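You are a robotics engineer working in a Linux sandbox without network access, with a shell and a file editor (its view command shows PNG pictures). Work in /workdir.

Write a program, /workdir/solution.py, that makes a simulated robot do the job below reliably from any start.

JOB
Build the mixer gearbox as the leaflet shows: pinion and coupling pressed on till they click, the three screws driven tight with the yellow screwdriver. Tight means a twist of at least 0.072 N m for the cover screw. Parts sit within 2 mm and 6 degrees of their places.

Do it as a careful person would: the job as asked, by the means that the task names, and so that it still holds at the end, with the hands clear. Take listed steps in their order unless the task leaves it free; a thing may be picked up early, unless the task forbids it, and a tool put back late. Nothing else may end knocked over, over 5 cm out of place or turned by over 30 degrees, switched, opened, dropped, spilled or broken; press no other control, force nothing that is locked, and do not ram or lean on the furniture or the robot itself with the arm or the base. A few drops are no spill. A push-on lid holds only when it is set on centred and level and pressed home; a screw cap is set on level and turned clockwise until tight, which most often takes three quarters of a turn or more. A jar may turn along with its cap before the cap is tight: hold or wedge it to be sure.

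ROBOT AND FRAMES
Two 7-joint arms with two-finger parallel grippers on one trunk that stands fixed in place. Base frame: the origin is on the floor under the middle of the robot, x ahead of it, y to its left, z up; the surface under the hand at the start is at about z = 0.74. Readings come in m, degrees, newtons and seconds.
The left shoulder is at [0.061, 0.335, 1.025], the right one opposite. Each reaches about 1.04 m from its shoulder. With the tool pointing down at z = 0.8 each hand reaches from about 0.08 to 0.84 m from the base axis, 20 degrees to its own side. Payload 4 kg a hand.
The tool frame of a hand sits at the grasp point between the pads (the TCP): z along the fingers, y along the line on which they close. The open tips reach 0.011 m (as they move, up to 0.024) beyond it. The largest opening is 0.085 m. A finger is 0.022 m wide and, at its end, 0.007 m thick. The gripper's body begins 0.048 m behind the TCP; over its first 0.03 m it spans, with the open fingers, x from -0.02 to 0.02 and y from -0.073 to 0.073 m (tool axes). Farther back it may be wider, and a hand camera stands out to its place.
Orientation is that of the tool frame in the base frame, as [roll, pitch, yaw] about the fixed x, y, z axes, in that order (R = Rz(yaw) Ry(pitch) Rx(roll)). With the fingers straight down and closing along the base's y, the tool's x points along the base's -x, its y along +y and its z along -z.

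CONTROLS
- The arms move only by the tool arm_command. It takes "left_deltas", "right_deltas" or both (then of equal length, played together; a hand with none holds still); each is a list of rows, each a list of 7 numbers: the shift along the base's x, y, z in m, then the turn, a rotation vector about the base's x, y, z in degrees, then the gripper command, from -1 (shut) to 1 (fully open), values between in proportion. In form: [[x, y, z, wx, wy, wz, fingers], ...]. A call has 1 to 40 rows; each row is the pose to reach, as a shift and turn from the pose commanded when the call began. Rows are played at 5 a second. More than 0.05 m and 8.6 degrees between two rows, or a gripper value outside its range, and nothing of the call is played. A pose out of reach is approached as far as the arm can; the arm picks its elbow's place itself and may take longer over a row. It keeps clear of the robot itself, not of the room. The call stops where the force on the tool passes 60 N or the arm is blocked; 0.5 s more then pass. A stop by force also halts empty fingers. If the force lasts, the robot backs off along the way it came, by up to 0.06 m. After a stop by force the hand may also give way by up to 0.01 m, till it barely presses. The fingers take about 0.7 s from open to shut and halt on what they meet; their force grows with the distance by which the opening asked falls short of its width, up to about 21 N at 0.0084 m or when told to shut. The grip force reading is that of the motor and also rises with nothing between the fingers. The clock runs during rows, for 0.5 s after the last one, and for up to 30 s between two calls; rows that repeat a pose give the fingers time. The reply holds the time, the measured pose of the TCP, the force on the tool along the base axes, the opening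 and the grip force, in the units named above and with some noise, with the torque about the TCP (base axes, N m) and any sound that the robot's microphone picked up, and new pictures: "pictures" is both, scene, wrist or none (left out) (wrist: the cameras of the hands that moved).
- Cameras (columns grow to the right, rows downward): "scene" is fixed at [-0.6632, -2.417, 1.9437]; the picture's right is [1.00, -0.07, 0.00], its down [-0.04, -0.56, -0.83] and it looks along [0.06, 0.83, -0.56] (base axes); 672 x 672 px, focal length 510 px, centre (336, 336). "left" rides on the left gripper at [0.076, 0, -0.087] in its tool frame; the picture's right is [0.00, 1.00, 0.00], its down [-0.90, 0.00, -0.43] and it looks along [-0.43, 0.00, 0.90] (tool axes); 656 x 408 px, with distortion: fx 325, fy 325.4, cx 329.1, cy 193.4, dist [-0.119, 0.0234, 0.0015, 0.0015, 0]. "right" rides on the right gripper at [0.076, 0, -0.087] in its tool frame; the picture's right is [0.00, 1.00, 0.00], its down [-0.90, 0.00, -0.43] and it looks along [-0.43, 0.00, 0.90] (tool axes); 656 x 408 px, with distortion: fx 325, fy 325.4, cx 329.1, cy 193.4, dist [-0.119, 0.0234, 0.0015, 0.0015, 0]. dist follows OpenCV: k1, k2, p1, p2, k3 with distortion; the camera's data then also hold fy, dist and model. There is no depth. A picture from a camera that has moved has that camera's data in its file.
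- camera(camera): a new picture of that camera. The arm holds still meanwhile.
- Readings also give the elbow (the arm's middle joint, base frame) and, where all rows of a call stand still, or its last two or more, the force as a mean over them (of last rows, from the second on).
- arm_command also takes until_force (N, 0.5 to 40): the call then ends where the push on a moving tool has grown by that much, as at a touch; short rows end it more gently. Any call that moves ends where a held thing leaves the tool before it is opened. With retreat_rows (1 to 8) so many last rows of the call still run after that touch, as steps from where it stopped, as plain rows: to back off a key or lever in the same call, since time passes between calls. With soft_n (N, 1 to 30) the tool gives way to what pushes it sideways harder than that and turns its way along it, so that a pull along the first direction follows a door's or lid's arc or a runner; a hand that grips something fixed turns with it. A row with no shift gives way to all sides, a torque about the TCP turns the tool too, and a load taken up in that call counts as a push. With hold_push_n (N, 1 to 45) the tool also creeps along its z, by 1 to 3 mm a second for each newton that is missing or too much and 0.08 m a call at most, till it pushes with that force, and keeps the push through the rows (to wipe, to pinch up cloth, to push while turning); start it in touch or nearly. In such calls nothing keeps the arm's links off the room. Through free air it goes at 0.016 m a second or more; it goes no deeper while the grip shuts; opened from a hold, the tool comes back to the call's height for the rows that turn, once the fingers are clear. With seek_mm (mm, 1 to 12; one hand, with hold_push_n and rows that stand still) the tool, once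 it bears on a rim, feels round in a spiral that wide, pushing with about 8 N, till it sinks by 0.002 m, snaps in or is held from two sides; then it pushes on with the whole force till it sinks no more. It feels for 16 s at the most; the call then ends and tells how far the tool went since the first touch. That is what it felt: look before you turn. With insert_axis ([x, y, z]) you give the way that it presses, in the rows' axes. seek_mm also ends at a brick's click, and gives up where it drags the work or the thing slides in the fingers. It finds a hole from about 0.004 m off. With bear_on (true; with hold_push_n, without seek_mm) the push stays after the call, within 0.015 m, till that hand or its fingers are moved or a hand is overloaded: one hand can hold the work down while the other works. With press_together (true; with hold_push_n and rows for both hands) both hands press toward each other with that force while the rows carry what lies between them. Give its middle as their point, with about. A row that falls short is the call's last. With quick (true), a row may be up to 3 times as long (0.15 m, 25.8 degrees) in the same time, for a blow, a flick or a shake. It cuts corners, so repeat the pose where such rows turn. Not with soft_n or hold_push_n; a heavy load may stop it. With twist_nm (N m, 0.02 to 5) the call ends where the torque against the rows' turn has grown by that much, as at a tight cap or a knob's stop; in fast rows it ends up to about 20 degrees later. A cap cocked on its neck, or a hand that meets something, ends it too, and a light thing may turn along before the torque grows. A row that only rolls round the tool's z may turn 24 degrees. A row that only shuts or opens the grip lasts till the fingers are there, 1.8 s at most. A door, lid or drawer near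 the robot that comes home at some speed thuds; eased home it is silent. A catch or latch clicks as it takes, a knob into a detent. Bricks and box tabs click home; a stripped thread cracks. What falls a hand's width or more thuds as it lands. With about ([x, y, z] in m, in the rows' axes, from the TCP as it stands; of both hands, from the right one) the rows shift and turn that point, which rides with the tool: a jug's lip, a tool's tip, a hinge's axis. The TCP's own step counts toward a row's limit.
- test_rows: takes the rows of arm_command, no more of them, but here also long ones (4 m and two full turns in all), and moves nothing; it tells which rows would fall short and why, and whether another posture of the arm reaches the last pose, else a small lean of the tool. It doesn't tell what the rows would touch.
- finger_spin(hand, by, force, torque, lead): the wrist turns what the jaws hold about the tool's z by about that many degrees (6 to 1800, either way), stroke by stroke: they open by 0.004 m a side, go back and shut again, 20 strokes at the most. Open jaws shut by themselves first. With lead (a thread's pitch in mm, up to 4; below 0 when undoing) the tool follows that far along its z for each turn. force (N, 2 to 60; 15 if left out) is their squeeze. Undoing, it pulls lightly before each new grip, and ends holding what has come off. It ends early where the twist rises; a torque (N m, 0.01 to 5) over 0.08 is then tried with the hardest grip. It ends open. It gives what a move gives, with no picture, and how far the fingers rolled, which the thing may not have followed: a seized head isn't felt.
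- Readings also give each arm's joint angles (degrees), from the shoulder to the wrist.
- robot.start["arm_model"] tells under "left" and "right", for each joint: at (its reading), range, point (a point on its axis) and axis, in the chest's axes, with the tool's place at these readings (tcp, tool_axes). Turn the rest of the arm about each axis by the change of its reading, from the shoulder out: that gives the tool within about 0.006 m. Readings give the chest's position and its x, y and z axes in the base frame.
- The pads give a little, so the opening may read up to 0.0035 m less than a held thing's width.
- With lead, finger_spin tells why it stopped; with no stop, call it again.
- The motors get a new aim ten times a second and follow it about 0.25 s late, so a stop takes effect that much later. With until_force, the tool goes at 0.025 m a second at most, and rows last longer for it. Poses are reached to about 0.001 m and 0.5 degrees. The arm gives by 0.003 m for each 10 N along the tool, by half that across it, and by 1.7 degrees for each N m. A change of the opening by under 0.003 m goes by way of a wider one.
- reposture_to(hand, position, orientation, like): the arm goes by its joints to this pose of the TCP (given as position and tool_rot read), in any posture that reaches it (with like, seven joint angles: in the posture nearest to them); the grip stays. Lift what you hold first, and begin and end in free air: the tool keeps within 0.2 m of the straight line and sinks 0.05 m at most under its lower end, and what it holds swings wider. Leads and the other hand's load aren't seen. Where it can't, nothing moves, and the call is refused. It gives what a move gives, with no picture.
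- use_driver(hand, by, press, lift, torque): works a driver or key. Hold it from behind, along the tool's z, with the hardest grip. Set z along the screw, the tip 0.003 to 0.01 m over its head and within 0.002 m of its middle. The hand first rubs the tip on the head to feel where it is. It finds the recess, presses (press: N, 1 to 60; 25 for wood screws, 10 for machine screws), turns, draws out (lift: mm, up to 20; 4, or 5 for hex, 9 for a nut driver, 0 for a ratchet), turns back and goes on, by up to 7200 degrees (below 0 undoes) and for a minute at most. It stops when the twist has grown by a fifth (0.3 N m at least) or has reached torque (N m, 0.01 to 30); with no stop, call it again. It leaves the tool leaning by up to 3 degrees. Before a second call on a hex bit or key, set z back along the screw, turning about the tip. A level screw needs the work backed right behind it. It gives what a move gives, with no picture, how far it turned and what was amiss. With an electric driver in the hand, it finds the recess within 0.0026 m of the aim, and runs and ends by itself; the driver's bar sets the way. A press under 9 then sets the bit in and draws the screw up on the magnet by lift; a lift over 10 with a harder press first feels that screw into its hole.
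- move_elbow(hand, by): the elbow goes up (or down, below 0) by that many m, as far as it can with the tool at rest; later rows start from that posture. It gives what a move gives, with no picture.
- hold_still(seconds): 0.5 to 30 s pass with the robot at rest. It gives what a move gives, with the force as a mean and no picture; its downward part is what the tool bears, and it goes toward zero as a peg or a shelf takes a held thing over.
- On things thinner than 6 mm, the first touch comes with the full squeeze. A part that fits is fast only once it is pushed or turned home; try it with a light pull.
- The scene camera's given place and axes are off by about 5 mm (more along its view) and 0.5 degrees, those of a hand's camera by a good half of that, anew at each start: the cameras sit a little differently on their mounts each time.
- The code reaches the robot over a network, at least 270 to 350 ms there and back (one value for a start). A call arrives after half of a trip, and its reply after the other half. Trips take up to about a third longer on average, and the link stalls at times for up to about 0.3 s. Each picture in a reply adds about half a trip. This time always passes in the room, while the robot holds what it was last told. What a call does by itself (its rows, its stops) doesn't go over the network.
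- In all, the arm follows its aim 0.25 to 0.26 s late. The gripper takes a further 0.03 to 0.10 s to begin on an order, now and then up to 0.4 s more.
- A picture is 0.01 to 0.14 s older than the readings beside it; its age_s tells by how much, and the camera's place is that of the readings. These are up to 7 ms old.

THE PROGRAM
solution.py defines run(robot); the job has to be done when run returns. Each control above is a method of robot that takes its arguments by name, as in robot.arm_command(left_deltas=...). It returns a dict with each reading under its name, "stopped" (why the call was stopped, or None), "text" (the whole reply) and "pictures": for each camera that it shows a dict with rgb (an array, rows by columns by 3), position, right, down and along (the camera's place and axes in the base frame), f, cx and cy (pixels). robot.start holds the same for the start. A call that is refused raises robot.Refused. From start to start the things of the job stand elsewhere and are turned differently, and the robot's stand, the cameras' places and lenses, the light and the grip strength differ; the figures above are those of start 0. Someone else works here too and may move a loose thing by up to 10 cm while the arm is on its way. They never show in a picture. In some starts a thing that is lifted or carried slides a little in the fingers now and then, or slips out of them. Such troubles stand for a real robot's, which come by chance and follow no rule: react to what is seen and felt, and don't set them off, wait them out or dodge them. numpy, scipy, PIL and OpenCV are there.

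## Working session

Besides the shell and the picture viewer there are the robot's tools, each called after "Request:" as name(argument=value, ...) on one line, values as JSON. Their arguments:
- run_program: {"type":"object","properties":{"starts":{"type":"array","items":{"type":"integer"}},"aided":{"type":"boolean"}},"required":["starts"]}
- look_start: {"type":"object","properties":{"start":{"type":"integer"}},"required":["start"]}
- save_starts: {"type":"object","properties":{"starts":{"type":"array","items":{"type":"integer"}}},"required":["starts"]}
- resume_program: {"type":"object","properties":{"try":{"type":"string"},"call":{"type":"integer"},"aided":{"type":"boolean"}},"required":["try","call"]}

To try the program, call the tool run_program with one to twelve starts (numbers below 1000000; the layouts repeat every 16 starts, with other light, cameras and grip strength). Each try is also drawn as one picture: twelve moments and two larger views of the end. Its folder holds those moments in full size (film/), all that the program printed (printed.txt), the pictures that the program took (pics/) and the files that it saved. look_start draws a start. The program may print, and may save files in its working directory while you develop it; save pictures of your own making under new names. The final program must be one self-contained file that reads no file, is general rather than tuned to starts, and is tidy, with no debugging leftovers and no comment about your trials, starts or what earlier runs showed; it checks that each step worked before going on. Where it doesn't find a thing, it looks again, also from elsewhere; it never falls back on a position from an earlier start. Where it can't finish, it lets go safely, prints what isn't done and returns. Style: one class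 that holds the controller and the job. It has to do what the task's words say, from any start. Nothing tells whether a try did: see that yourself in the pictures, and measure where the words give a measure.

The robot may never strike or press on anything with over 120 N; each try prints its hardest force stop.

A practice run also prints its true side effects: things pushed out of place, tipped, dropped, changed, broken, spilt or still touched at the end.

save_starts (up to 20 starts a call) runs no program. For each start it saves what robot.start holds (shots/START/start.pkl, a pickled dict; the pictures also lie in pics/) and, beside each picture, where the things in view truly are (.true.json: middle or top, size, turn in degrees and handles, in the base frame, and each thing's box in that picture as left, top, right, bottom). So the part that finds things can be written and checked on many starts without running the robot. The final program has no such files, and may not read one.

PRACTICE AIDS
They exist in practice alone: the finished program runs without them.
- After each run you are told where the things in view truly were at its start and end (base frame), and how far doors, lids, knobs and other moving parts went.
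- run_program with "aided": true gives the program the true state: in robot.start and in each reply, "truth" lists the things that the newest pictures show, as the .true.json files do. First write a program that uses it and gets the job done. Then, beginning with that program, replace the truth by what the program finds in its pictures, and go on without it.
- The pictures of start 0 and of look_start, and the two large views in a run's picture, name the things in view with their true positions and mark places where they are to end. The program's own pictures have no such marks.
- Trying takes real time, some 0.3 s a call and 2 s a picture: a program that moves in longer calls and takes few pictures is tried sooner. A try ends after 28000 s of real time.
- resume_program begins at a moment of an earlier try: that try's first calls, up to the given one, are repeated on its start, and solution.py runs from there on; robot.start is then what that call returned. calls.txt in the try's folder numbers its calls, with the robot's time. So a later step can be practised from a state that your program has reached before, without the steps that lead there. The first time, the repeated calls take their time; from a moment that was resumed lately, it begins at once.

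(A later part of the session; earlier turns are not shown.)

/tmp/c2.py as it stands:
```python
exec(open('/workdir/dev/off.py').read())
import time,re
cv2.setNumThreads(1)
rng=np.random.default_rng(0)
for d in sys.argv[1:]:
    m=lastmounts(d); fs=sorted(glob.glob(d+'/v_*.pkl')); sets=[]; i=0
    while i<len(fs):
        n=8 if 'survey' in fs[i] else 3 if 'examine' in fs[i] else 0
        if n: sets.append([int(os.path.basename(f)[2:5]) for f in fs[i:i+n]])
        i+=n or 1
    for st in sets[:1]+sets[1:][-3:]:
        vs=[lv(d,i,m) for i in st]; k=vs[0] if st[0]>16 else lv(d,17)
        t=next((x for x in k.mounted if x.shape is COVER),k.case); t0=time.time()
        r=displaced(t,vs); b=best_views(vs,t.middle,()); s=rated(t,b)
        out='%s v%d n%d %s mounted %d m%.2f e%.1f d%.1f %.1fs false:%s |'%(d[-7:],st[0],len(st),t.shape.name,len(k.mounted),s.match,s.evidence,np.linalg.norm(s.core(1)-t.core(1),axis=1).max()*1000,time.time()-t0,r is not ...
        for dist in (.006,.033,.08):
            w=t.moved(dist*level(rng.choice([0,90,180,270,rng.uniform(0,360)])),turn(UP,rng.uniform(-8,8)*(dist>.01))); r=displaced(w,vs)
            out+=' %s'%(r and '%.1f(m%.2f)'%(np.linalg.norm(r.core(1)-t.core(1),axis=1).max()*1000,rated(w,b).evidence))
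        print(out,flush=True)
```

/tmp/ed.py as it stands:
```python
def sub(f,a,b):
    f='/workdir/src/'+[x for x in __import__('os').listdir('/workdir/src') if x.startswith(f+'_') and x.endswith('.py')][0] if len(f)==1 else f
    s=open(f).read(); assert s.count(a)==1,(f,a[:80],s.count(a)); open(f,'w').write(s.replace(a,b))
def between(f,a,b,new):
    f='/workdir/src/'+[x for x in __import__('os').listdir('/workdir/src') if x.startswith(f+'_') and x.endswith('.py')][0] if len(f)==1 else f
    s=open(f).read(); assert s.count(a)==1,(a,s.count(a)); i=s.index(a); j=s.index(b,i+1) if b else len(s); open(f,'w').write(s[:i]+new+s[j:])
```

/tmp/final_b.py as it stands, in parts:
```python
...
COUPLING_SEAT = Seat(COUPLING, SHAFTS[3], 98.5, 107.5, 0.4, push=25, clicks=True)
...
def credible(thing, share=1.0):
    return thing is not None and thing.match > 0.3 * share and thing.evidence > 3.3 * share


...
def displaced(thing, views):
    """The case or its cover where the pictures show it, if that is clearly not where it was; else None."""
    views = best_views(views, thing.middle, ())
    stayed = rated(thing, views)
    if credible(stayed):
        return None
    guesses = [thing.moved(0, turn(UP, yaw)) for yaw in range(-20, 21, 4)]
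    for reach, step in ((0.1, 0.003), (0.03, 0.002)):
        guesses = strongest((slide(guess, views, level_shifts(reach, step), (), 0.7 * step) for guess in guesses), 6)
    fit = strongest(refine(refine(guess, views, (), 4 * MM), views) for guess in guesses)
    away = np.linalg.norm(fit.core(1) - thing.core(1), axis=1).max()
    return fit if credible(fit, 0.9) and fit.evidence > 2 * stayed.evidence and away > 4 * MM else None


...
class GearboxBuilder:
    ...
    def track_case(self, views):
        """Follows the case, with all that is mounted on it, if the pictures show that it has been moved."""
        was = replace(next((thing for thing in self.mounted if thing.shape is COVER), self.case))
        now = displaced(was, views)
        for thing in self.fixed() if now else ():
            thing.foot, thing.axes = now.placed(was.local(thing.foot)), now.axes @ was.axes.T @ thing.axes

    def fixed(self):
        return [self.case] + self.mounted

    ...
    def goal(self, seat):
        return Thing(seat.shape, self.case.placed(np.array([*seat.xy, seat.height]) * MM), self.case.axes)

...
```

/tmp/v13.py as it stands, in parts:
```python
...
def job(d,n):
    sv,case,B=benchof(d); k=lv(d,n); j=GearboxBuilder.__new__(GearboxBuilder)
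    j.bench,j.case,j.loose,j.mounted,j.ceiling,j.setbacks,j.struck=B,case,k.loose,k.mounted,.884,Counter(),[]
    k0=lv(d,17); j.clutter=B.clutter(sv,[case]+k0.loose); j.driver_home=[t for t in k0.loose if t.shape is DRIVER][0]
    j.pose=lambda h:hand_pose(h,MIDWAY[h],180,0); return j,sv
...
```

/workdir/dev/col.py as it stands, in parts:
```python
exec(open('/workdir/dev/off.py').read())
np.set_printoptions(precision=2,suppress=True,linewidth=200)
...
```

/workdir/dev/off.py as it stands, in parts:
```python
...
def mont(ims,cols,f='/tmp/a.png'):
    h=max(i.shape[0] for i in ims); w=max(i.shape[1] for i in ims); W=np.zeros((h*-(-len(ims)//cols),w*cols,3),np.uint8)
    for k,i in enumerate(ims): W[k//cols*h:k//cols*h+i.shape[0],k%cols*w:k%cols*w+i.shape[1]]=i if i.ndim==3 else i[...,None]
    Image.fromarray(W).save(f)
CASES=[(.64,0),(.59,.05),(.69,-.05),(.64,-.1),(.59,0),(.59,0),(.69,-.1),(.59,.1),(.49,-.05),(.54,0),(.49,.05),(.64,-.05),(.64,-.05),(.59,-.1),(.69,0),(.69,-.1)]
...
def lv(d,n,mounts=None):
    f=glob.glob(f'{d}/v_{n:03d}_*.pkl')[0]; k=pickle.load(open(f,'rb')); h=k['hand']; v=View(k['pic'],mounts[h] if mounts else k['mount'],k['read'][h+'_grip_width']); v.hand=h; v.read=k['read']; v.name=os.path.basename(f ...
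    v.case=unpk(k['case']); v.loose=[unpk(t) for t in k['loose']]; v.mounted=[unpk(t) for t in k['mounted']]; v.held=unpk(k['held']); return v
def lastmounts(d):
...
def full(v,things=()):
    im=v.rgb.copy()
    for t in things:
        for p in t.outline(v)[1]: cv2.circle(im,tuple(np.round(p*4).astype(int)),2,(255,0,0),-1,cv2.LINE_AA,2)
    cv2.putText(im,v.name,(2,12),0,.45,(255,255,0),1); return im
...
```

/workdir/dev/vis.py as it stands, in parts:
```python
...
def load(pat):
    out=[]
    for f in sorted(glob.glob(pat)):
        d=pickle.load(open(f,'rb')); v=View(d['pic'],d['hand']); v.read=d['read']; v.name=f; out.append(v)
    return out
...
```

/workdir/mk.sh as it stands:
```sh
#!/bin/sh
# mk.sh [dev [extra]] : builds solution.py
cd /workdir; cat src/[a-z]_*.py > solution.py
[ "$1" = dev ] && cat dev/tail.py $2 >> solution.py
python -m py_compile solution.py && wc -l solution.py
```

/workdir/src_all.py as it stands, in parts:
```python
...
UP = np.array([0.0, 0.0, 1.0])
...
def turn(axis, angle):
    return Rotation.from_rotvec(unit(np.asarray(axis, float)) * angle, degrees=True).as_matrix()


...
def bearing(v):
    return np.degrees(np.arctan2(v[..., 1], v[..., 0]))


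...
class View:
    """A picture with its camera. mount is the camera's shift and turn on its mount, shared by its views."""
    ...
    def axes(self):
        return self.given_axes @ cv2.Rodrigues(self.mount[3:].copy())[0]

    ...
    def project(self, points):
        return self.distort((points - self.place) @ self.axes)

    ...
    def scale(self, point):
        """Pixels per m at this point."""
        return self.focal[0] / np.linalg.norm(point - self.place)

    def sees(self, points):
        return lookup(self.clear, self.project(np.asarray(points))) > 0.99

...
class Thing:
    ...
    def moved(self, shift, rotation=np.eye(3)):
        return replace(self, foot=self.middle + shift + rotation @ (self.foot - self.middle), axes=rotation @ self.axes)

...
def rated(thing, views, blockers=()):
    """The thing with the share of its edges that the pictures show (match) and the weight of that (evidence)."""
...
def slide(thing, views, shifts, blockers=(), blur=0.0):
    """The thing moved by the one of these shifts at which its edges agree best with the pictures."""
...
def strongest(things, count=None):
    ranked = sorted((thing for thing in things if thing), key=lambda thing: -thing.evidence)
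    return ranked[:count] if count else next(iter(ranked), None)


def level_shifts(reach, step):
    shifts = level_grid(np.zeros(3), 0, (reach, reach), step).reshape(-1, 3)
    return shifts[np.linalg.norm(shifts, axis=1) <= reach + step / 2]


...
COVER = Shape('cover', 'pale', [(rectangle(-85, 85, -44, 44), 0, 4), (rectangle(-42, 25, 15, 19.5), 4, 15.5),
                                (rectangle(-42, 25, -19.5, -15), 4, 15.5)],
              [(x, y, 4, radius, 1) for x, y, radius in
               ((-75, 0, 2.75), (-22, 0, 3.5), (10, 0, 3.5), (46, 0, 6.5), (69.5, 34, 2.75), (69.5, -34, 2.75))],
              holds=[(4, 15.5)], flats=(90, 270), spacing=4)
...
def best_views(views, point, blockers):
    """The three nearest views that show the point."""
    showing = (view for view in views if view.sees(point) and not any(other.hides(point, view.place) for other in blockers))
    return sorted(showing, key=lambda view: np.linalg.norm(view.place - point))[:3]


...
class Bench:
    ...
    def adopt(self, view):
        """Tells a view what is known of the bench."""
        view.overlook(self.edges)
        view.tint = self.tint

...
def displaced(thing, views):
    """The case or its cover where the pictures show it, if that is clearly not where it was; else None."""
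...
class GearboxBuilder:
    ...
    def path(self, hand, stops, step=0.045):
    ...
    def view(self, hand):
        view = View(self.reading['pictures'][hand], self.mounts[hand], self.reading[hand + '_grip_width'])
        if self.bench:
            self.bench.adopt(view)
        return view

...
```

```bash
cd /workdir; cat > /tmp/c4.py <<'E'
exec(open('/tmp/v13.py').read().split("if __name__")[0])
d='/workdir/runs/029_start48'; j,sv=job(d,169); m=lastmounts(d)
vs=[lv(d,i,m) for i in range(179,182)]; [j.bench.adopt(v) for v in vs]
t0=[t for t in j.mounted if t.shape is COVER][0]
for sh in ([0,.033,0],[0,-.033,0],[.033,0,0],[-.033,0,0],[.03,.05,0],[0,.08,0],[-.08,0,0]):
    thing=t0.moved(np.array(sh)); views=best_views(vs,thing.middle,()); st=rated(thing,views)
    r=displaced(thing,vs); print(sh,len(views),'stayed m%.2f e%.1f'%(st.match,st.evidence), r and ((r.middle-t0.middle)*1000,r.match,r.evidence))
    guesses = [thing.moved(0, turn(UP, yaw)) for yaw in range(-20, 21, 4)]
    for reach, step in ((0.1, 0.003), (0.03, 0.002)):
        guesses = strongest((slide(guess, views, level_shifts(reach, step), (), 0.7 * step) for guess in guesses), 6)
        print('   ',[(tuple(((g.middle-t0.middle)*1000).round()[:2].tolist()),round(bearing(g.axes[:,0])+90),round(float(g.evidence),1)) for g in guesses])
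E
python /tmp/c4.py
```

```text
[0, 0.033, 0] 3 stayed m0.20 e6.6 (array([0.9978, 0.3532, 0.0207]), np.float64(0.6276101605570017), np.float64(38.90426701606209))
    [((0.0, 9.0), 0, 35.0), ((0.0, 9.0), 4, 31.5), ((3.0, 3.0), -4, 30.3), ((6.0, 9.0), -8, 23.1), ((0.0, 12.0), 8, 23.1), ((3.0, 12.0), 12, 20.1)]
    [((2.0, 1.0), 0, 48.7), ((1.0, 1.0), -4, 37.3), ((0.0, 3.0), 4, 36.5), ((-2.0, 3.0), -8, 27.3), ((4.0, 6.0), 8, 26.0), ((5.0, 4.0), 12, 24.0)]
[0, -0.033, 0] 3 stayed m0.14 e3.0 (array([0.9977, 0.3534, 0.0207]), np.float64(0.6276161615835649), np.float64(38.904701043938246))
    [((0.0, -3.0), 0, 38.6), ((3.0, -3.0), -4, 32.9), ((0.0, -3.0), 4, 31.9), ((0.0, 3.0), -8, 25.6), ((6.0, -3.0), 8, 25.5), ((6.0, -6.0), 12, 23.5)]
    [((0.0, 1.0), 0, 53.5), ((0.0, 1.0), 4, 39.1), ((1.0, 1.0), -4, 37.4), ((4.0, 1.0), 8, 27.7), ((-2.0, 1.0), -8, 26.5), ((6.0, 2.0), 12, 26.0)]
[0.033, 0, 0] 3 stayed m0.12 e1.8 (array([0.9976, 0.3451, 0.0194]), np.float64(0.6276098056115852), np.float64(38.90423642640665))
    [((3.0, 0.0), 0, 41.4), ((0.0, 0.0), 4, 37.8), ((3.0, 0.0), -4, 36.4), ((0.0, 3.0), -8, 28.9), ((6.0, 0.0), 8, 28.3), ((6.0, 3.0), 12, 25.1)]
    [((1.0, 2.0), 0, 53.5), ((0.0, 2.0), 4, 38.5), ((1.0, 0.0), -4, 37.7), ((6.0, 2.0), 8, 27.5), ((-2.0, 1.0), -8, 26.5), ((6.0, 3.0), 12, 26.5)]
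[-0.033, 0, 0] 3 stayed m0.18 e5.7 (array([0.9977, 0.3532, 0.0208]), np.float64(0.6276169714003047), np.float64(38.904777827239876))
    [((0.0, 0.0), 0, 38.6), ((0.0, 3.0), 4, 34.9), ((0.0, 0.0), -4, 33.9), ((3.0, 3.0), 8, 29.5), ((0.0, 3.0), -8, 28.8), ((6.0, 3.0), 12, 24.5)]
    [((0.0, 2.0), 0, 53.3), ((2.0, 0.0), -4, 38.8), ((0.0, 1.0), 4, 38.7), ((5.0, 1.0), 8, 28.7), ((-2.0, 1.0), -8, 26.5), ((6.0, 3.0), 12, 26.5)]
[0.03, 0.05, 0] 2 stayed m0.15 e2.9 (array([1.0797, 0.3578, 0.0059]), np.float64(0.681135028391582), np.float64(35.31444013184884))
    [((3.0, 2.0), 0, 30.3), ((3.0, 5.0), -4, 25.3), ((3.0, 11.0), 4, 25.2), ((0.0, 11.0), 8, 22.2), ((9.0, 2.0), -8, 20.4), ((0.0, 11.0), 12, 18.5)]
    [((1.0, 2.0), 0, 46.0), ((1.0, 1.0), 4, 33.8), ((1.0, 1.0), -4, 32.0), ((-3.0, 2.0), -8, 24.5), ((4.0, 5.0), 8, 23.6), ((4.0, 5.0), 12, 21.5)]
[0, 0.08, 0] 2 stayed m0.08 e-1.1 (array([0.9772, 0.3895, 0.0176]), np.float64(0.5969617244507744), np.float64(29.961865054219327))
    [((0.0, -1.0), 0, 24.2), ((0.0, -1.0), 4, 22.3), ((3.0, -1.0), -4, 21.4), ((3.0, -1.0), -8, 17.8), ((6.0, -1.0), 8, 16.1), ((0.0, 2.0), -12, 15.6)]
    [((0.0, 1.0), 0, 43.1), ((1.0, 1.0), -4, 30.8), ((0.0, 1.0), 4, 30.5), ((6.0, 1.0), 8, 22.0), ((7.0, -1.0), -8, 21.9), ((-4.0, 2.0), -12, 18.4)]
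[-0.08, 0, 0] 2 stayed m0.03 e-3.8 (array([0.9164, 0.2687, 0.0153]), np.float64(0.6133767762020229), np.float64(30.671100418378167))
    [((-2.0, 21.0), -12, 22.6), ((-5.0, 3.0), -8, 21.4), ((-2.0, 18.0), -4, 19.0), ((7.0, 3.0), 8, 18.8), ((-29.0, 3.0), 0, 18.7), ((4.0, 12.0), 12, 18.6)]
    [((2.0, 8.0), -4, 26.0), ((1.0, 3.0), 0, 24.2), ((-1.0, 1.0), -8, 21.7), ((3.0, 1.0), 8, 21.6), ((4.0, 6.0), 12, 19.5), ((2.0, 13.0), -12, 16.6)]
```

```bash
cd /workdir; python - <<'E'
exec(open('/tmp/ed.py').read())
sub('e','''    stayed = rated(thing, views)
    if credible(stayed):
        return None
''','')
sub('e','fit.evidence > 2 * stayed.evidence','fit.evidence > 1.4 * rated(thing, views).evidence')
E
cat > /tmp/c5.py <<'E'
exec(open('/tmp/v13.py').read().split("if __name__")[0])
d='/workdir/runs/029_start48'; j,sv=job(d,169); m=lastmounts(d)
for st in (range(169,177),range(179,182)):
    vs=[lv(d,i,m) for i in st]; [j.bench.adopt(v) for v in vs]; f0=j.goal(COUPLING_SEAT).foot
    j.track_case(vs); print('unmoved',(j.goal(COUPLING_SEAT).foot-f0)*1000)
    for t in j.fixed(): t.foot=t.foot+[0,.033,0]
    j.track_case(vs); print('moved',(j.goal(COUPLING_SEAT).foot-f0)*1000, j.case.tilt)
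E
sed -i 's/for dist in (.006,.033,.08)/for dist in (.033,)/' /tmp/c2.py
(timeout 75 python /tmp/c2.py runs/026_start40 runs/026_start44 runs/028_start55 runs/029_start63 > /tmp/o2.txt 2>&1 & python /tmp/c5.py;  timeout 55 python /tmp/c2.py runs/025_start21 runs/025_start20 runs/029_start50; wait); cat /tmp/o2.txt; ./mk.sh; cp solution.py /tmp/final_b.py
```

```text
unmoved [0. 0. 0.]
moved [0.84   0.8642 0.0149] 0.006654182212676068
unmoved [0. 0. 0.]
moved [ 0.332  -0.505   0.0162] 0.0017053138541645847
start21 v3 n8 case mounted 0 m0.38 e15.0 d0.0 4.8s false:False | 0.4(m-2.60)
start21 v68 n8 cover mounted 11 m0.41 e16.6 d0.0 3.4s false:False | 1.3(m0.34)
start21 v76 n8 cover mounted 11 m0.43 e17.9 d0.0 3.2s false:False | None
start21 v84 n8 cover mounted 11 m0.44 e18.3 d0.0 3.3s false:False | 1.3(m-1.13)
start20 v3 n8 case mounted 0 m0.33 e12.3 d0.0 6.5s false:False | 1.1(m-1.76)
start20 v60 n8 cover mounted 9 m0.43 e17.8 d0.0 3.4s false:False | 1.3(m-0.17)
start40 v3 n8 case mounted 0 m0.38 e15.1 d0.0 3.8s false:False | 0.5(m-2.61)
start40 v147 n8 case mounted 5 m0.33 e14.9 d0.0 8.9s false:False | 1.0(m-0.59)
start40 v155 n8 case mounted 5 m0.32 e11.7 d0.0 5.4s false:False | 0.5(m-2.36)
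start40 v163 n8 case mounted 5 m0.34 e15.3 d0.0 7.4s false:False | 0.8(m-0.54)
start44 v3 n8 case mounted 0 m0.38 e15.0 d0.0 6.5s false:False | 0.9(m-1.70)
2103 solution.py
```

Request:
run_program(starts=[1024,1027,1028,1030,1031,1032,1035,1036,1037,1038])

```text
start 1024: the program ran to its end; ended at 1184 s after 438 calls; force stops 0; side effects: none; picture: runs/034_start1024/film.png
truly, at the start (base frame, m): white gear middle [0.492, 0.011, 0.763], turned 68.0 degrees; blue gear middle [0.468, 0.285, 0.767], turned 115.0 degrees; black gear middle [0.583, 0.326, 0.78], turned -118.0 degrees; long bush middle [0.734, -0.055, 0.763], turned -89.0 degrees; ball bearing middle [0.43, 0.074, 0.745], turned -72.0 degrees; gearbox cover middle [0.641, -0.235, 0.772], turned 13.0 degrees; brass pinion middle [0.568, -0.083, 0.763], turned -55.0 degrees; cover screw middle [0.765, -0.139, 0.763], turned 7.0 degrees; cover screw middle [0.515, 0.065, 0.763], turned 179.0 degrees; cover screw middle [0.76, -0.204, 0.763], turned 28.0 degrees; drive coupling middle [0.462, 0.153, 0.764], turned 168.0 degrees; cross screwdriver middle [0.51, -0.265, 0.769], turned -90.0 degrees; gear case middle [0.64, 0.0, 0.802], turned -90.0 degrees; green work board middle [0.615, 0.0, 0.752], turned -90.0 degrees
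truly, at the end (base frame, m): gearbox cover middle [0.64, -0.001, 0.855], turned -91.0 degrees; brass pinion middle [0.64, 0.052, 0.819], turned -116.0 degrees; cover screw middle [0.641, 0.075, 0.851], turned 173.0 degrees; cross screwdriver middle [0.51, -0.265, 0.769], turned -90.0 degrees
Trouble: the move was stopped: stopped in row 4 (right hand): the held thing left the tool; the commanded pose is now the measured one.
Trouble: there is no way to grip the screw.
Trouble: there is no way to grip the screw.
Trouble: there is no way to grip the screw.
Trouble: there is no way to grip the screw.
Trouble: there is no way to grip the screw.
Trouble: there is no way to grip the screw.
Trouble: there is no way to grip the screw.
Trouble: there is no way to grip the screw.
Trouble: there is no way to grip the screw.
Not done: mounting the screw, driving the screws tight, mounting the coupling, laying the screwdriver back.

start 1027: the program ran to its end; ended at 2431 s after 1048 calls; force stops 0; side effects: none; picture: runs/034_start1027/film.png
truly, at the start (base frame, m): white gear middle [0.504, 0.177, 0.763], turned 28.0 degrees; blue gear middle [0.673, 0.049, 0.767], turned -100.0 degrees; black gear middle [0.712, 0.135, 0.78], turned 146.0 degrees; long bush middle [0.571, 0.011, 0.763], turned -99.0 degrees; short bush middle [0.533, 0.226, 0.759], turned -168.0 degrees; ball bearing middle [0.504, 0.008, 0.759], turned -103.0 degrees; gearbox cover middle [0.702, -0.343, 0.772], turned -117.0 degrees; brass pinion middle [0.582, 0.06, 0.763], turned 18.0 degrees; cover screw middle [0.747, -0.081, 0.763], turned 31.0 degrees; cover screw middle [0.46, -0.063, 0.763], turned -30.0 degrees; cover screw middle [0.459, -0.092, 0.763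], turned -96.0 degrees; drive coupling middle [0.743, -0.124, 0.764], turned -164.0 degrees; cross screwdriver middle [0.51, -0.365, 0.769], turned -90.0 degrees; gear case middle [0.64, -0.1, 0.802], turned -90.0 degrees; green work board middle [0.615, -0.1, 0.752], turned -90.0 degrees
truly, at the end (base frame, m): gearbox cover middle [0.639, -0.099, 0.855], turned -90.0 degrees; brass pinion middle [0.639, -0.047, 0.819], turned 8.0 degrees; cover screw middle [0.639, -0.024, 0.846], turned -59.0 degrees; drive coupling middle [0.638, -0.144, 0.863], turned 141.0 degrees; cross screwdriver middle [0.512, -0.364, 0.769], turned -91.0 degrees
Trouble: the fingers did not close on the bearing.
Trouble: the screwdriver has turned too far in the fingers.
The gearbox is built.

start 1028: the program ran to its end; ended at 2491 s after 1093 calls; force stops 0; side effects: none; picture: runs/034_start1028/film.png
truly, at the start (base frame, m): white gear middle [0.713, 0.274, 0.763], turned -152.0 degrees; blue gear middle [0.431, 0.102, 0.767], turned -128.0 degrees; black gear middle [0.522, 0.316, 0.78], turned 36.0 degrees; long bush middle [0.598, -0.113, 0.763], turned 37.0 degrees; short bush middle [0.405, -0.194, 0.759], turned 102.0 degrees; gearbox cover middle [0.625, -0.23, 0.772], turned -90.0 degrees; brass pinion middle [0.605, 0.319, 0.763], turned 179.0 degrees; cover screw middle [0.504, -0.146, 0.763], turned 178.0 degrees; cover screw middle [0.39, -0.082, 0.743], turned -84.0 degrees; cover screw middle [0.714, -0.152, 0.763], turned 91.0 degrees; drive coupling middle [0.365, 0.048, 0.75], turned -104.0 degrees; cross screwdriver middle [0.46, -0.265, 0.769], turned -90.0 degrees; gear case middle [0.59, 0.0, 0.802], turned -90.0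 degrees; green work board middle [0.565, 0.0, 0.752], turned -90.0 degrees
truly, at the end (base frame, m): white gear middle [0.589, 0.022, 0.819], turned -151.0 degrees; black gear middle [0.59, -0.046, 0.836], turned -22.0 degrees; gearbox cover middle [0.59, 0.001, 0.855], turned -90.0 degrees; cover screw middle [0.589, 0.075, 0.846], turned 144.0 degrees; drive coupling middle [0.591, -0.044, 0.863], turned 50.0 degrees; cross screwdriver middle [0.465, -0.271, 0.769], turned -90.0 degrees
The gearbox is built.

start 1030: the program ran to its end; ended at 2404 s after 1071 calls; force stops 0; side effects: none; picture: runs/034_start1030/film.png
truly, at the start (base frame, m): white gear middle [0.561, 0.143, 0.763], turned -111.0 degrees; blue gear middle [0.736, 0.042, 0.767], turned 178.0 degrees; black gear middle [0.79, -0.119, 0.78], turned -168.0 degrees; long bush middle [0.489, 0.094, 0.746], turned 90.0 degrees; short bush middle [0.815, 0.023, 0.759], turned 70.0 degrees; ball bearing middle [0.519, 0.002, 0.759], turned 5.0 degrees; gearbox cover middle [0.753, -0.379, 0.771], turned 13.0 degrees; brass pinion middle [0.586, -0.053, 0.763], turned 71.0 degrees; cover screw middle [0.496, -0.145, 0.749], turned 26.0 degrees; cover screw middle [0.539, -0.102, 0.763], turned 33.0 degrees; cover screw middle [0.701, -0.216, 0.763], turned -162.0 degrees; drive coupling middle [0.504, -0.304, 0.764], turned 158.0 degrees; cross screwdriver middle [0.56, -0.365, 0.769], turned -90.0 degrees
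truly, at the end (base frame, m): gearbox cover middle [0.69, -0.099, 0.855], turned -90.0 degrees; brass pinion middle [0.689, -0.048, 0.819], turned 10.0 degrees; cover screw middle [0.689, -0.025, 0.846], turned 2.0 degrees; cross screwdriver middle [0.563, -0.351, 0.769], turned -91.0 degrees
The gearbox is built.

start 1031: the program ran to its end; ended at 2378 s after 1101 calls; force stops 0; side effects: none; picture: runs/034_start1031/film.png
truly, at the start (base frame, m): white gear middle [0.463, 0.122, 0.763], turned -162.0 degrees; blue gear middle [0.383, 0.261, 0.754], turned 110.0 degrees; black gear middle [0.703, 0.271, 0.78], turned 65.0 degrees; long bush middle [0.691, -0.077, 0.763], turned 162.0 degrees; short bush middle [0.575, 0.299, 0.759], turned 154.0 degrees; ball bearing middle [0.408, -0.004, 0.759], turned -112.0 degrees; gearbox cover middle [0.625, -0.13, 0.772], turned -90.0 degrees; brass pinion middle [0.506, 0.213, 0.763], turned 38.0 degrees; cover screw middle [0.54, -0.013, 0.763], turned -168.0 degrees; cover screw middle [0.376, 0.034, 0.749], turned 110.0 degrees; cover screw middle [0.498, -0.16, 0.763], turned -105.0 degrees; drive coupling middle [0.7, -0.028, 0.764], turned 0.0 degrees; cross screwdriver middle [0.46, -0.165, 0.769], turned -90.0 degrees; gear case middle [0.59, 0.1, 0.802], turned -90.0 degrees; green work board middle [0.565, 0.1, 0.752], turned -90.0 degrees
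truly, at the end (base frame, m): gearbox cover middle [0.589, 0.099, 0.855], turned -90.0 degrees; brass pinion middle [0.589, 0.152, 0.819], turned 98.0 degrees; cover screw middle [0.589, 0.175, 0.846], turned -138.0 degrees
The gearbox is built.

start 1032: the program ran to its end; ended at 3851 s after 1643 calls; force stops 0; side effects: none; picture: runs/034_start1032/film.png
truly, at the start (base frame, m): white gear middle [0.282, 0.004, 0.756], turned -164.0 degrees; blue gear middle [0.59, 0.177, 0.767], turned -63.0 degrees; black gear middle [0.275, 0.14, 0.765], turned 19.0 degrees; long bush middle [0.618, -0.084, 0.763], turned -145.0 degrees; short bush middle [0.399, -0.047, 0.759], turned -179.0 degrees; ball bearing middle [0.45, -0.21, 0.759], turned 92.0 degrees; gearbox cover middle [0.512, -0.238, 0.772], turned 33.0 degrees; brass pinion middle [0.552, 0.114, 0.763], turned 70.0 degrees; cover screw middle [0.32, -0.137, 0.763], turned -167.0 degrees; cover screw middle [0.584, -0.12, 0.763], turned -169.0 degrees; cover screw middle [0.302, -0.061, 0.763], turned -112.0 degrees; drive coupling middle [0.454, 0.068, 0.764], turned -79.0 degrees; gear case middle [0.49, -0.05, 0.802], turned -90.0 degrees; green work board middle [0.465, -0.05, 0.752], turned -90.0 degrees; cross screwdriver middle [0.36, -0.315, 0.769], turned -90.0 degrees
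truly, at the end (base frame, m): gearbox cover middle [0.489, -0.05, 0.855], turned -91.0 degrees; brass pinion middle [0.489, 0.002, 0.819], turned 54.0 degrees; cover screw middle [0.489, 0.025, 0.846], turned 152.0 degrees; drive coupling middle [0.49, -0.098, 0.863], turned -70.0 degrees; cross screwdriver middle [0.362, -0.295, 0.769], turned -91.0 degrees
Trouble: the blue gear is not where it was seen.
Trouble: the move was stopped: stopped in row 11 (left hand): the held thing left the tool; the commanded pose is now the measured one.
Trouble: the screw is not where it was seen.
Trouble: the screw is not where it was seen.
The gearbox is built.

start 1035: the program ran to its end; ended at 2211 s after 1003 calls; force stops 0; side effects: none; picture: runs/034_start1035/film.png
truly, at the start (base frame, m): white gear middle [0.473, 0.216, 0.763], turned 149.0 degrees; blue gear middle [0.74, 0.202, 0.767], turned 88.0 degrees; black gear middle [0.63, 0.242, 0.78], turned -70.0 degrees; long bush middle [0.539, 0.263, 0.763], turned 78.0 degrees; short bush middle [0.558, 0.18, 0.759], turned -111.0 degrees; ball bearing middle [0.46, -0.231, 0.759], turned 80.0 degrees; gearbox cover middle [0.697, -0.306, 0.772], turned -34.0 degrees; brass pinion middle [0.671, 0.141, 0.763], turned 129.0 degrees; cover screw middle [0.442, 0.061, 0.749], turned -44.0 degrees; cover screw middle [0.559, -0.347, 0.763], turned 51.0 degrees; drive coupling middle [0.497, -0.027, 0.764], turned -163.0 degrees; cross screwdriver middle [0.51, -0.315, 0.769], turned -90.0 degrees; gear case middle [0.64, -0.05, 0.802], turned -90.0 degrees; green work board middle [0.615, -0.05, 0.752], turned -90.0 degrees
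truly, at the end (base frame, m): gearbox cover middle [0.639, -0.05, 0.855], turned -90.0 degrees; brass pinion middle [0.639, 0.002, 0.819], turned -172.0 degrees; cover screw middle [0.639, 0.025, 0.846], turned 19.0 degrees; drive coupling middle [0.638, -0.098, 0.863], turned -130.0 degrees; cross screwdriver middle [0.513, -0.32, 0.769], turned -91.0 degrees
The gearbox is built.

start 1036: the program ran to its end; ended at 2309 s after 1053 calls; force stops 0; side effects: none; picture: runs/034_start1036/film.png
truly, at the start (base frame, m): white gear middle [0.665, 0.289, 0.763], turned 54.0 degrees; blue gear middle [0.537, 0.273, 0.767], turned -59.0 degrees; black gear middle [0.656, 0.097, 0.78], turned 146.0 degrees; long bush middle [0.567, 0.193, 0.763], turned -39.0 degrees; short bush middle [0.623, -0.196, 0.759], turned -26.0 degrees; ball bearing middle [0.552, 0.149, 0.759], turned 35.0 degrees; gearbox cover middle [0.709, -0.351, 0.77], turned -102.0 degrees; brass pinion middle [0.438, 0.024, 0.747], turned -95.0 degrees; cover screw middle [0.719, -0.097, 0.763], turned -68.0 degrees; cover screw middle [0.754, -0.004, 0.763], turned 123.0 degrees; cover screw middle [0.436, -0.056, 0.749], turned -57.0 degrees; drive coupling middle [0.479, -0.039, 0.764], turned -110.0 degrees; cross screwdriver middle [0.51, -0.315, 0.769], turned -90.0 degrees; gear case middle [0.64, -0.05, 0.802], turned -90.0 degrees; green work board middle [0.615, -0.05, 0.752], turned -90.0 degrees
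truly, at the end (base frame, m): gearbox cover middle [0.639, -0.05, 0.855], turned -90.0 degrees; brass pinion middle [0.639, 0.002, 0.819], turned -124.0 degrees; cover screw middle [0.639, 0.025, 0.846], turned -98.0 degrees; drive coupling middle [0.64, -0.098, 0.863], turned -71.0 degrees; cross screwdriver middle [0.513, -0.319, 0.769], turned -91.0 degrees
The gearbox is built.

start 1037: the program ran to its end; ended at 2371 s after 1064 calls; force stops 0; side effects: none; picture: runs/034_start1037/film.png
truly, at the start (base frame, m): white gear middle [0.41, 0.094, 0.763], turned 37.0 degrees; blue gear middle [0.555, 0.097, 0.767], turned -95.0 degrees; black gear middle [0.49, 0.235, 0.78], turned 20.0 degrees; long bush middle [0.554, 0.226, 0.763], turned -113.0 degrees; short bush middle [0.643, 0.226, 0.759], turned 170.0 degrees; ball bearing middle [0.405, -0.08, 0.759], turned 117.0 degrees; gearbox cover middle [0.619, -0.345, 0.772], turned -84.0 degrees; brass pinion middle [0.716, -0.01, 0.763], turned -41.0 degrees; cover screw middle [0.696, -0.178, 0.763], turned -41.0 degrees; cover screw middle [0.686, -0.035, 0.763], turned 57.0 degrees; cover screw middle [0.502, -0.393, 0.763], turned 146.0 degrees; drive coupling middle [0.409, -0.203, 0.764], turned 40.0 degrees; gear case middle [0.59, -0.1, 0.802], turned -90.0 degrees; green work board middle [0.565, -0.1, 0.752], turned -90.0 degrees; cross screwdriver middle [0.46, -0.365, 0.769], turned -90.0 degrees
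truly, at the end (base frame, m): gearbox cover middle [0.589, -0.099, 0.855], turned -90.0 degrees; brass pinion middle [0.589, -0.048, 0.819], turned -1.0 degrees; cover screw middle [0.589, -0.025, 0.846], turned 9.0 degrees; drive coupling middle [0.588, -0.143, 0.863], turned 110.0 degrees; cross screwdriver middle [0.463, -0.37, 0.769], turned -91.0 degrees
The gearbox is built.

start 1038: the program ran to its end; ended at 2393 s after 1045 calls; force stops 0; side effects: none; picture: runs/034_start1038/film.png
truly, at the start (base frame, m): white gear middle [0.783, 0.253, 0.763], turned -107.0 degrees; blue gear middle [0.798, 0.021, 0.767], turned 97.0 degrees; black gear middle [0.508, 0.176, 0.78], turned -12.0 degrees; long bush middle [0.609, 0.146, 0.763], turned -167.0 degrees; short bush middle [0.627, 0.324, 0.759], turned 8.0 degrees; ball bearing middle [0.569, -0.122, 0.759], turned 134.0 degrees; gearbox cover middle [0.725, -0.23, 0.772], turned -90.0 degrees; brass pinion middle [0.665, 0.255, 0.763], turned -29.0 degrees; cover screw middle [0.52, -0.025, 0.763], turned -35.0 degrees; cover screw middle [0.617, 0.035, 0.763], turned -169.0 degrees; cover screw middle [0.505, -0.127, 0.763], turned -57.0 degrees; drive coupling middle [0.504, 0.077, 0.764], turned -179.0 degrees; cross screwdriver middle [0.56, -0.265, 0.769], turned -90.0 degrees; gear case middle [0.69, 0.0, 0.802], turned -90.0 degrees; green work board middle [0.665, 0.0, 0.752], turned -90.0 degrees
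truly, at the end (base frame, m): gearbox cover middle [0.689, 0.0, 0.855], turned -90.0 degrees; brass pinion middle [0.689, 0.052, 0.819], turned -70.0 degrees; cover screw middle [0.689, 0.075, 0.846], turned 161.0 degrees
The gearbox is built.
```

```bash
cd /workdir; ls runs/034_start1024 runs/034_start1030; ls runs/034_start1024/* | head -40; python -c "
from PIL import Image; print(Image.open('runs/034_start1024/film.png').size)"; tail -5 runs/034_start1024/calls.txt | cut -c1-300
```

```text
runs/034_start1024:
calls.txt
film
film.png
pics
printed.txt
solution.py

runs/034_start1030:
calls.txt
film
film.png
pics
printed.txt
solution.py
runs/034_start1024/calls.txt
runs/034_start1024/film.png
runs/034_start1024/printed.txt
runs/034_start1024/solution.py

runs/034_start1024/film:
00_0s.png
01_40s.png
02_66s.png
03_137s.png
04_200s.png
05_283s.png
06_355s.png
07_515s.png
08_719s.png
09_956s.png
10_1064s.png
11_1184s.png

runs/034_start1024/pics:
000_left.json
000_left.png
000_right.json
000_right.png
000_scene.json
000_scene.png
001_left.json
001_left.png
001_right.json
001_right.png
003_left.json
003_left.png
003_right.json
003_right.png
004_left.json
004_left.png
004_right.json
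004_right.png
006_left.json
006_left.png
(1280, 1000)
425 1172.1 s arm_command
426 1172.9 s camera
427 1177.2 s arm_command
428 1179.3 s arm_command
429 1183.4 s arm_command
```

View /workdir/runs/034_start1024/film.png

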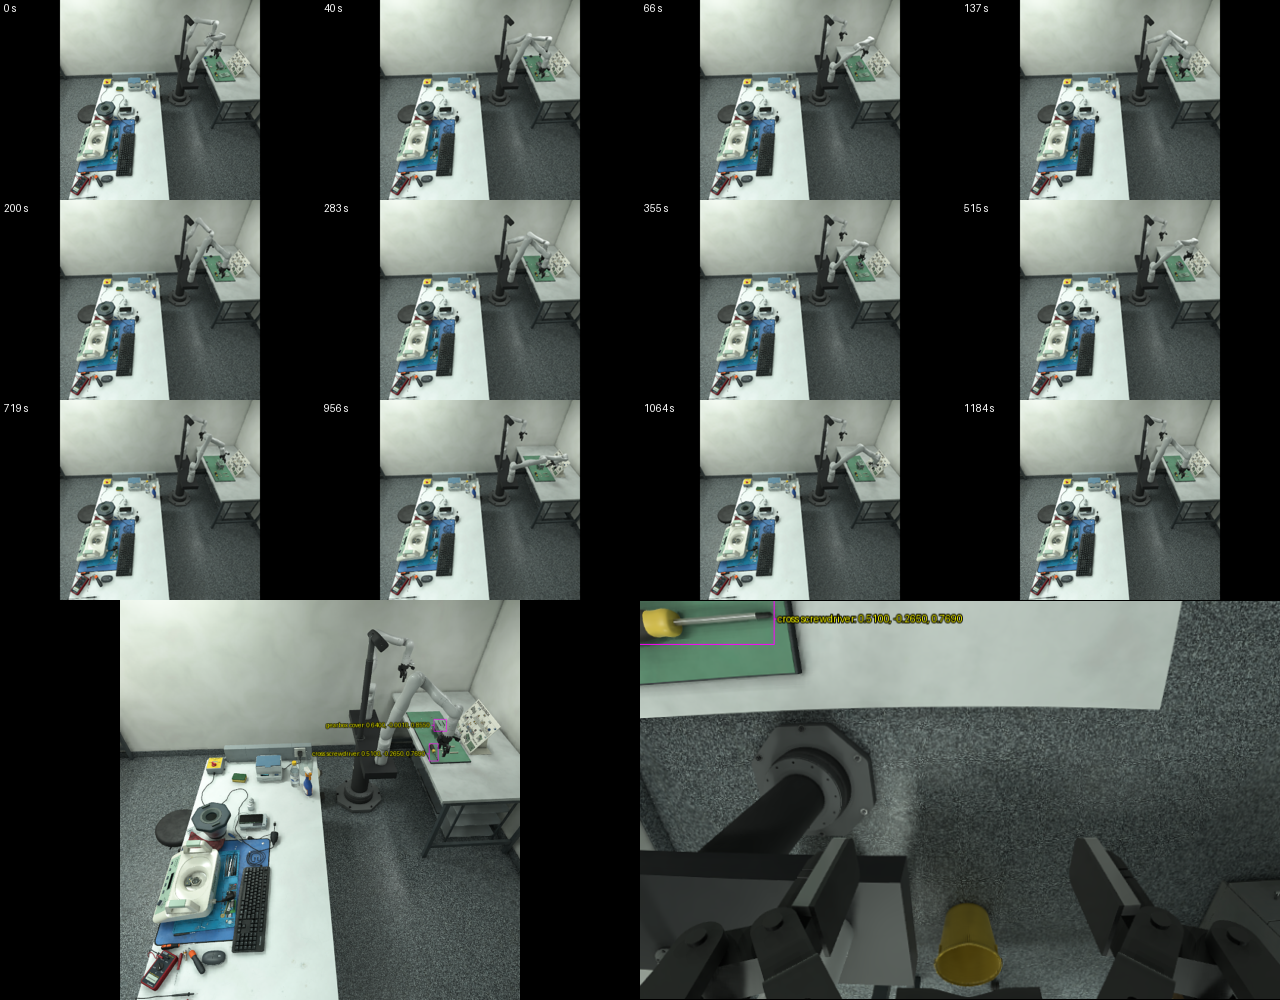

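```bash
cd /workdir; cat runs/034_start1024/pics/001_left.json; echo; ls runs/034_start1024/pics | grep png | tail -70 | tr '\n' ' '; cat > /tmp/pv.py <<'E'
exec(open('/workdir/dev/off.py').read())
def pv(f,mount=None,opening=0.085):
    k=json.load(open(f[:-4]+'.json')); k['rgb']=np.array(Image.open(f).convert('RGB')); v=View(k,np.zeros(6) if mount is None else mount,opening); v.name=os.path.basename(f)[:-4]; return v
def files(d): return sorted((f for f in glob.glob(d+'/pics/*.png') if 'scene' not in f),key=lambda f:(int(os.path.basename(f).split('_')[0]),f))
def crop(view,centre,half,size,text):
    c=view.project(centre); h=half*view.scale(centre); k=size/2/h
    im=cv2.warpAffine(view.rgb,np.array([[k,0,size/2-k*c[0]],[0,k,size*.36-k*c[1]]]),(size,int(size*.72)),flags=cv2.INTER_CUBIC); cv2.putText(im,text,(2,14),0,.5,(255,255,0),1); return im
E
python - <<'E'
exec(open('/tmp/pv.py').read())
mont([full(pv(f)) for f in files('/workdir/runs/034_start1024')[-6:]],2,'/tmp/a.png')
ims=[]
for s in (1027,1028,1030,1031,1032,1035,1036,1037,1038):
    c=np.array([*CASES[s%16],.85]); vs=[pv(f) for f in files(f'/workdir/runs/034_start{s}')[-12:]]
    print(s,[(v.name,bool(v.sees(c))) for v in vs])
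E
```

```text
{"position": [0.5348, 0.2965, 1.043], "right": [-0.0041, -1.0, 0.0012], "down": [-0.9638, 0.0043, 0.2666], "along": [-0.2666, -0.0001, -0.9638], "f": 325.0, "cx": 329.1, "cy": 193.4, "fy": 325.4, "dist": [-0.119, 0.0234, 0.0015, 0.0015, 0], "model": "radial", "age_s": 0.033}
371_left.png 371_right.png 372_left.png 372_right.png 373_left.png 373_right.png 378_right.png 381_right.png 384_right.png 387_right.png 390_right.png 393_right.png 397_left.png 397_right.png 398_left.png 398_right.png 399_left.png 399_right.png 400_left.png 400_right.png 404_right.png 407_right.png 410_right.png 414_left.png 414_right.png 415_left.png 415_right.png 416_left.png 416_right.png 417_left.png 417_right.png 421_right.png 424_right.png 427_right.png 431_right.png 434_right.png 437_right.png 440_left.png 440_right.png 441_left.png 441_right.png 442_left.png 442_right.png 443_left.png 443_right.png 447_right.png 451_right.png 454_right.png 457_left.png 457_right.png 458_left.png 458_right.png 459_left.png 459_right.png 460_left.png 460_right.png 464_right.png 467_right.png 471_right.png 474_left.png 474_right.png 475_left.png 475_right.png 476_left.png 476_right.png 477_left.png 477_right.png 481_right.png 484_right.png 487_right.png 1027 [('1058_right', True), ('1069_right', True), ('1075_right', True), ('1092_left', False), ('1092_right', False), ('1093_left', False), ('1093_right', False), ('1094_left', True), ('1094_right', False), ('1095_left', False), ('1095_right', True), ('1099_right', False)]
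1028 [('1111_left', False), ('1114_left', False), ('1118_right', False), ('1133_left', False), ('1133_right', False), ('1134_left', False), ('1134_right', False), ('1135_left', True), ('1135_right', False), ('1136_left', False), ('1136_right', True), ('1140_left', False)]
1030 [('1078_right', True), ('1085_right', True), ('1094_right', True), ('1109_left', False), ('1109_right', False), ('1110_left', False), ('1110_right', False), ('1111_left', True), ('1111_right', False), ('1112_left', False), ('1112_right', True), ('1116_right', False)]
1031 [('1112_right', True), ('1121_right', True), ('1127_right', True), ('1142_left', False), ('1142_right', False), ('1143_left', False), ('1143_right', False), ('1144_left', True), ('1144_right', False), ('1145_left', False), ('1145_right', True), ('1149_right', False)]
1032 [('1666_right', True), ('1674_right', True), ('1680_right', True), ('1694_left', False), ('1694_right', False), ('1695_left', False), ('1695_right', False), ('1696_left', True), ('1696_right', False), ('1697_left', False), ('1697_right', True), ('1701_right', False)]
1035 [('1014_right', True), ('1019_right', True), ('1035_left', False), ('1035_right', False), ('1036_left', False), ('1036_right', False), ('1037_left', True), ('1037_right', False), ('1038_left', False), ('1038_right', True), ('1043_right', False), ('1046_right', False)]
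1036 [('1065_right', True), ('1073_right', True), ('1081_right', True), ('1095_left', False), ('1095_right', False), ('1096_left', False), ('1096_right', False), ('1097_left', True), ('1097_right', False), ('1098_left', False), ('1098_right', True), ('1102_right', False)]
1037 [('1071_right', True), ('1082_right', True), ('1089_right', True), ('1105_left', False), ('1105_right', False), ('1106_left', False), ('1106_right', False), ('1107_left', True), ('1107_right', False), ('1108_left', False), ('1108_right', True), ('1113_right', False)]
1038 [('1058_right', True), ('1065_right', True), ('1070_right', True), ('1084_left', False), ('1084_right', False), ('1085_left', False), ('1085_right', False), ('1086_left', True), ('1086_right', False), ('1087_left', False), ('1087_right', True), ('1092_right', False)]
```

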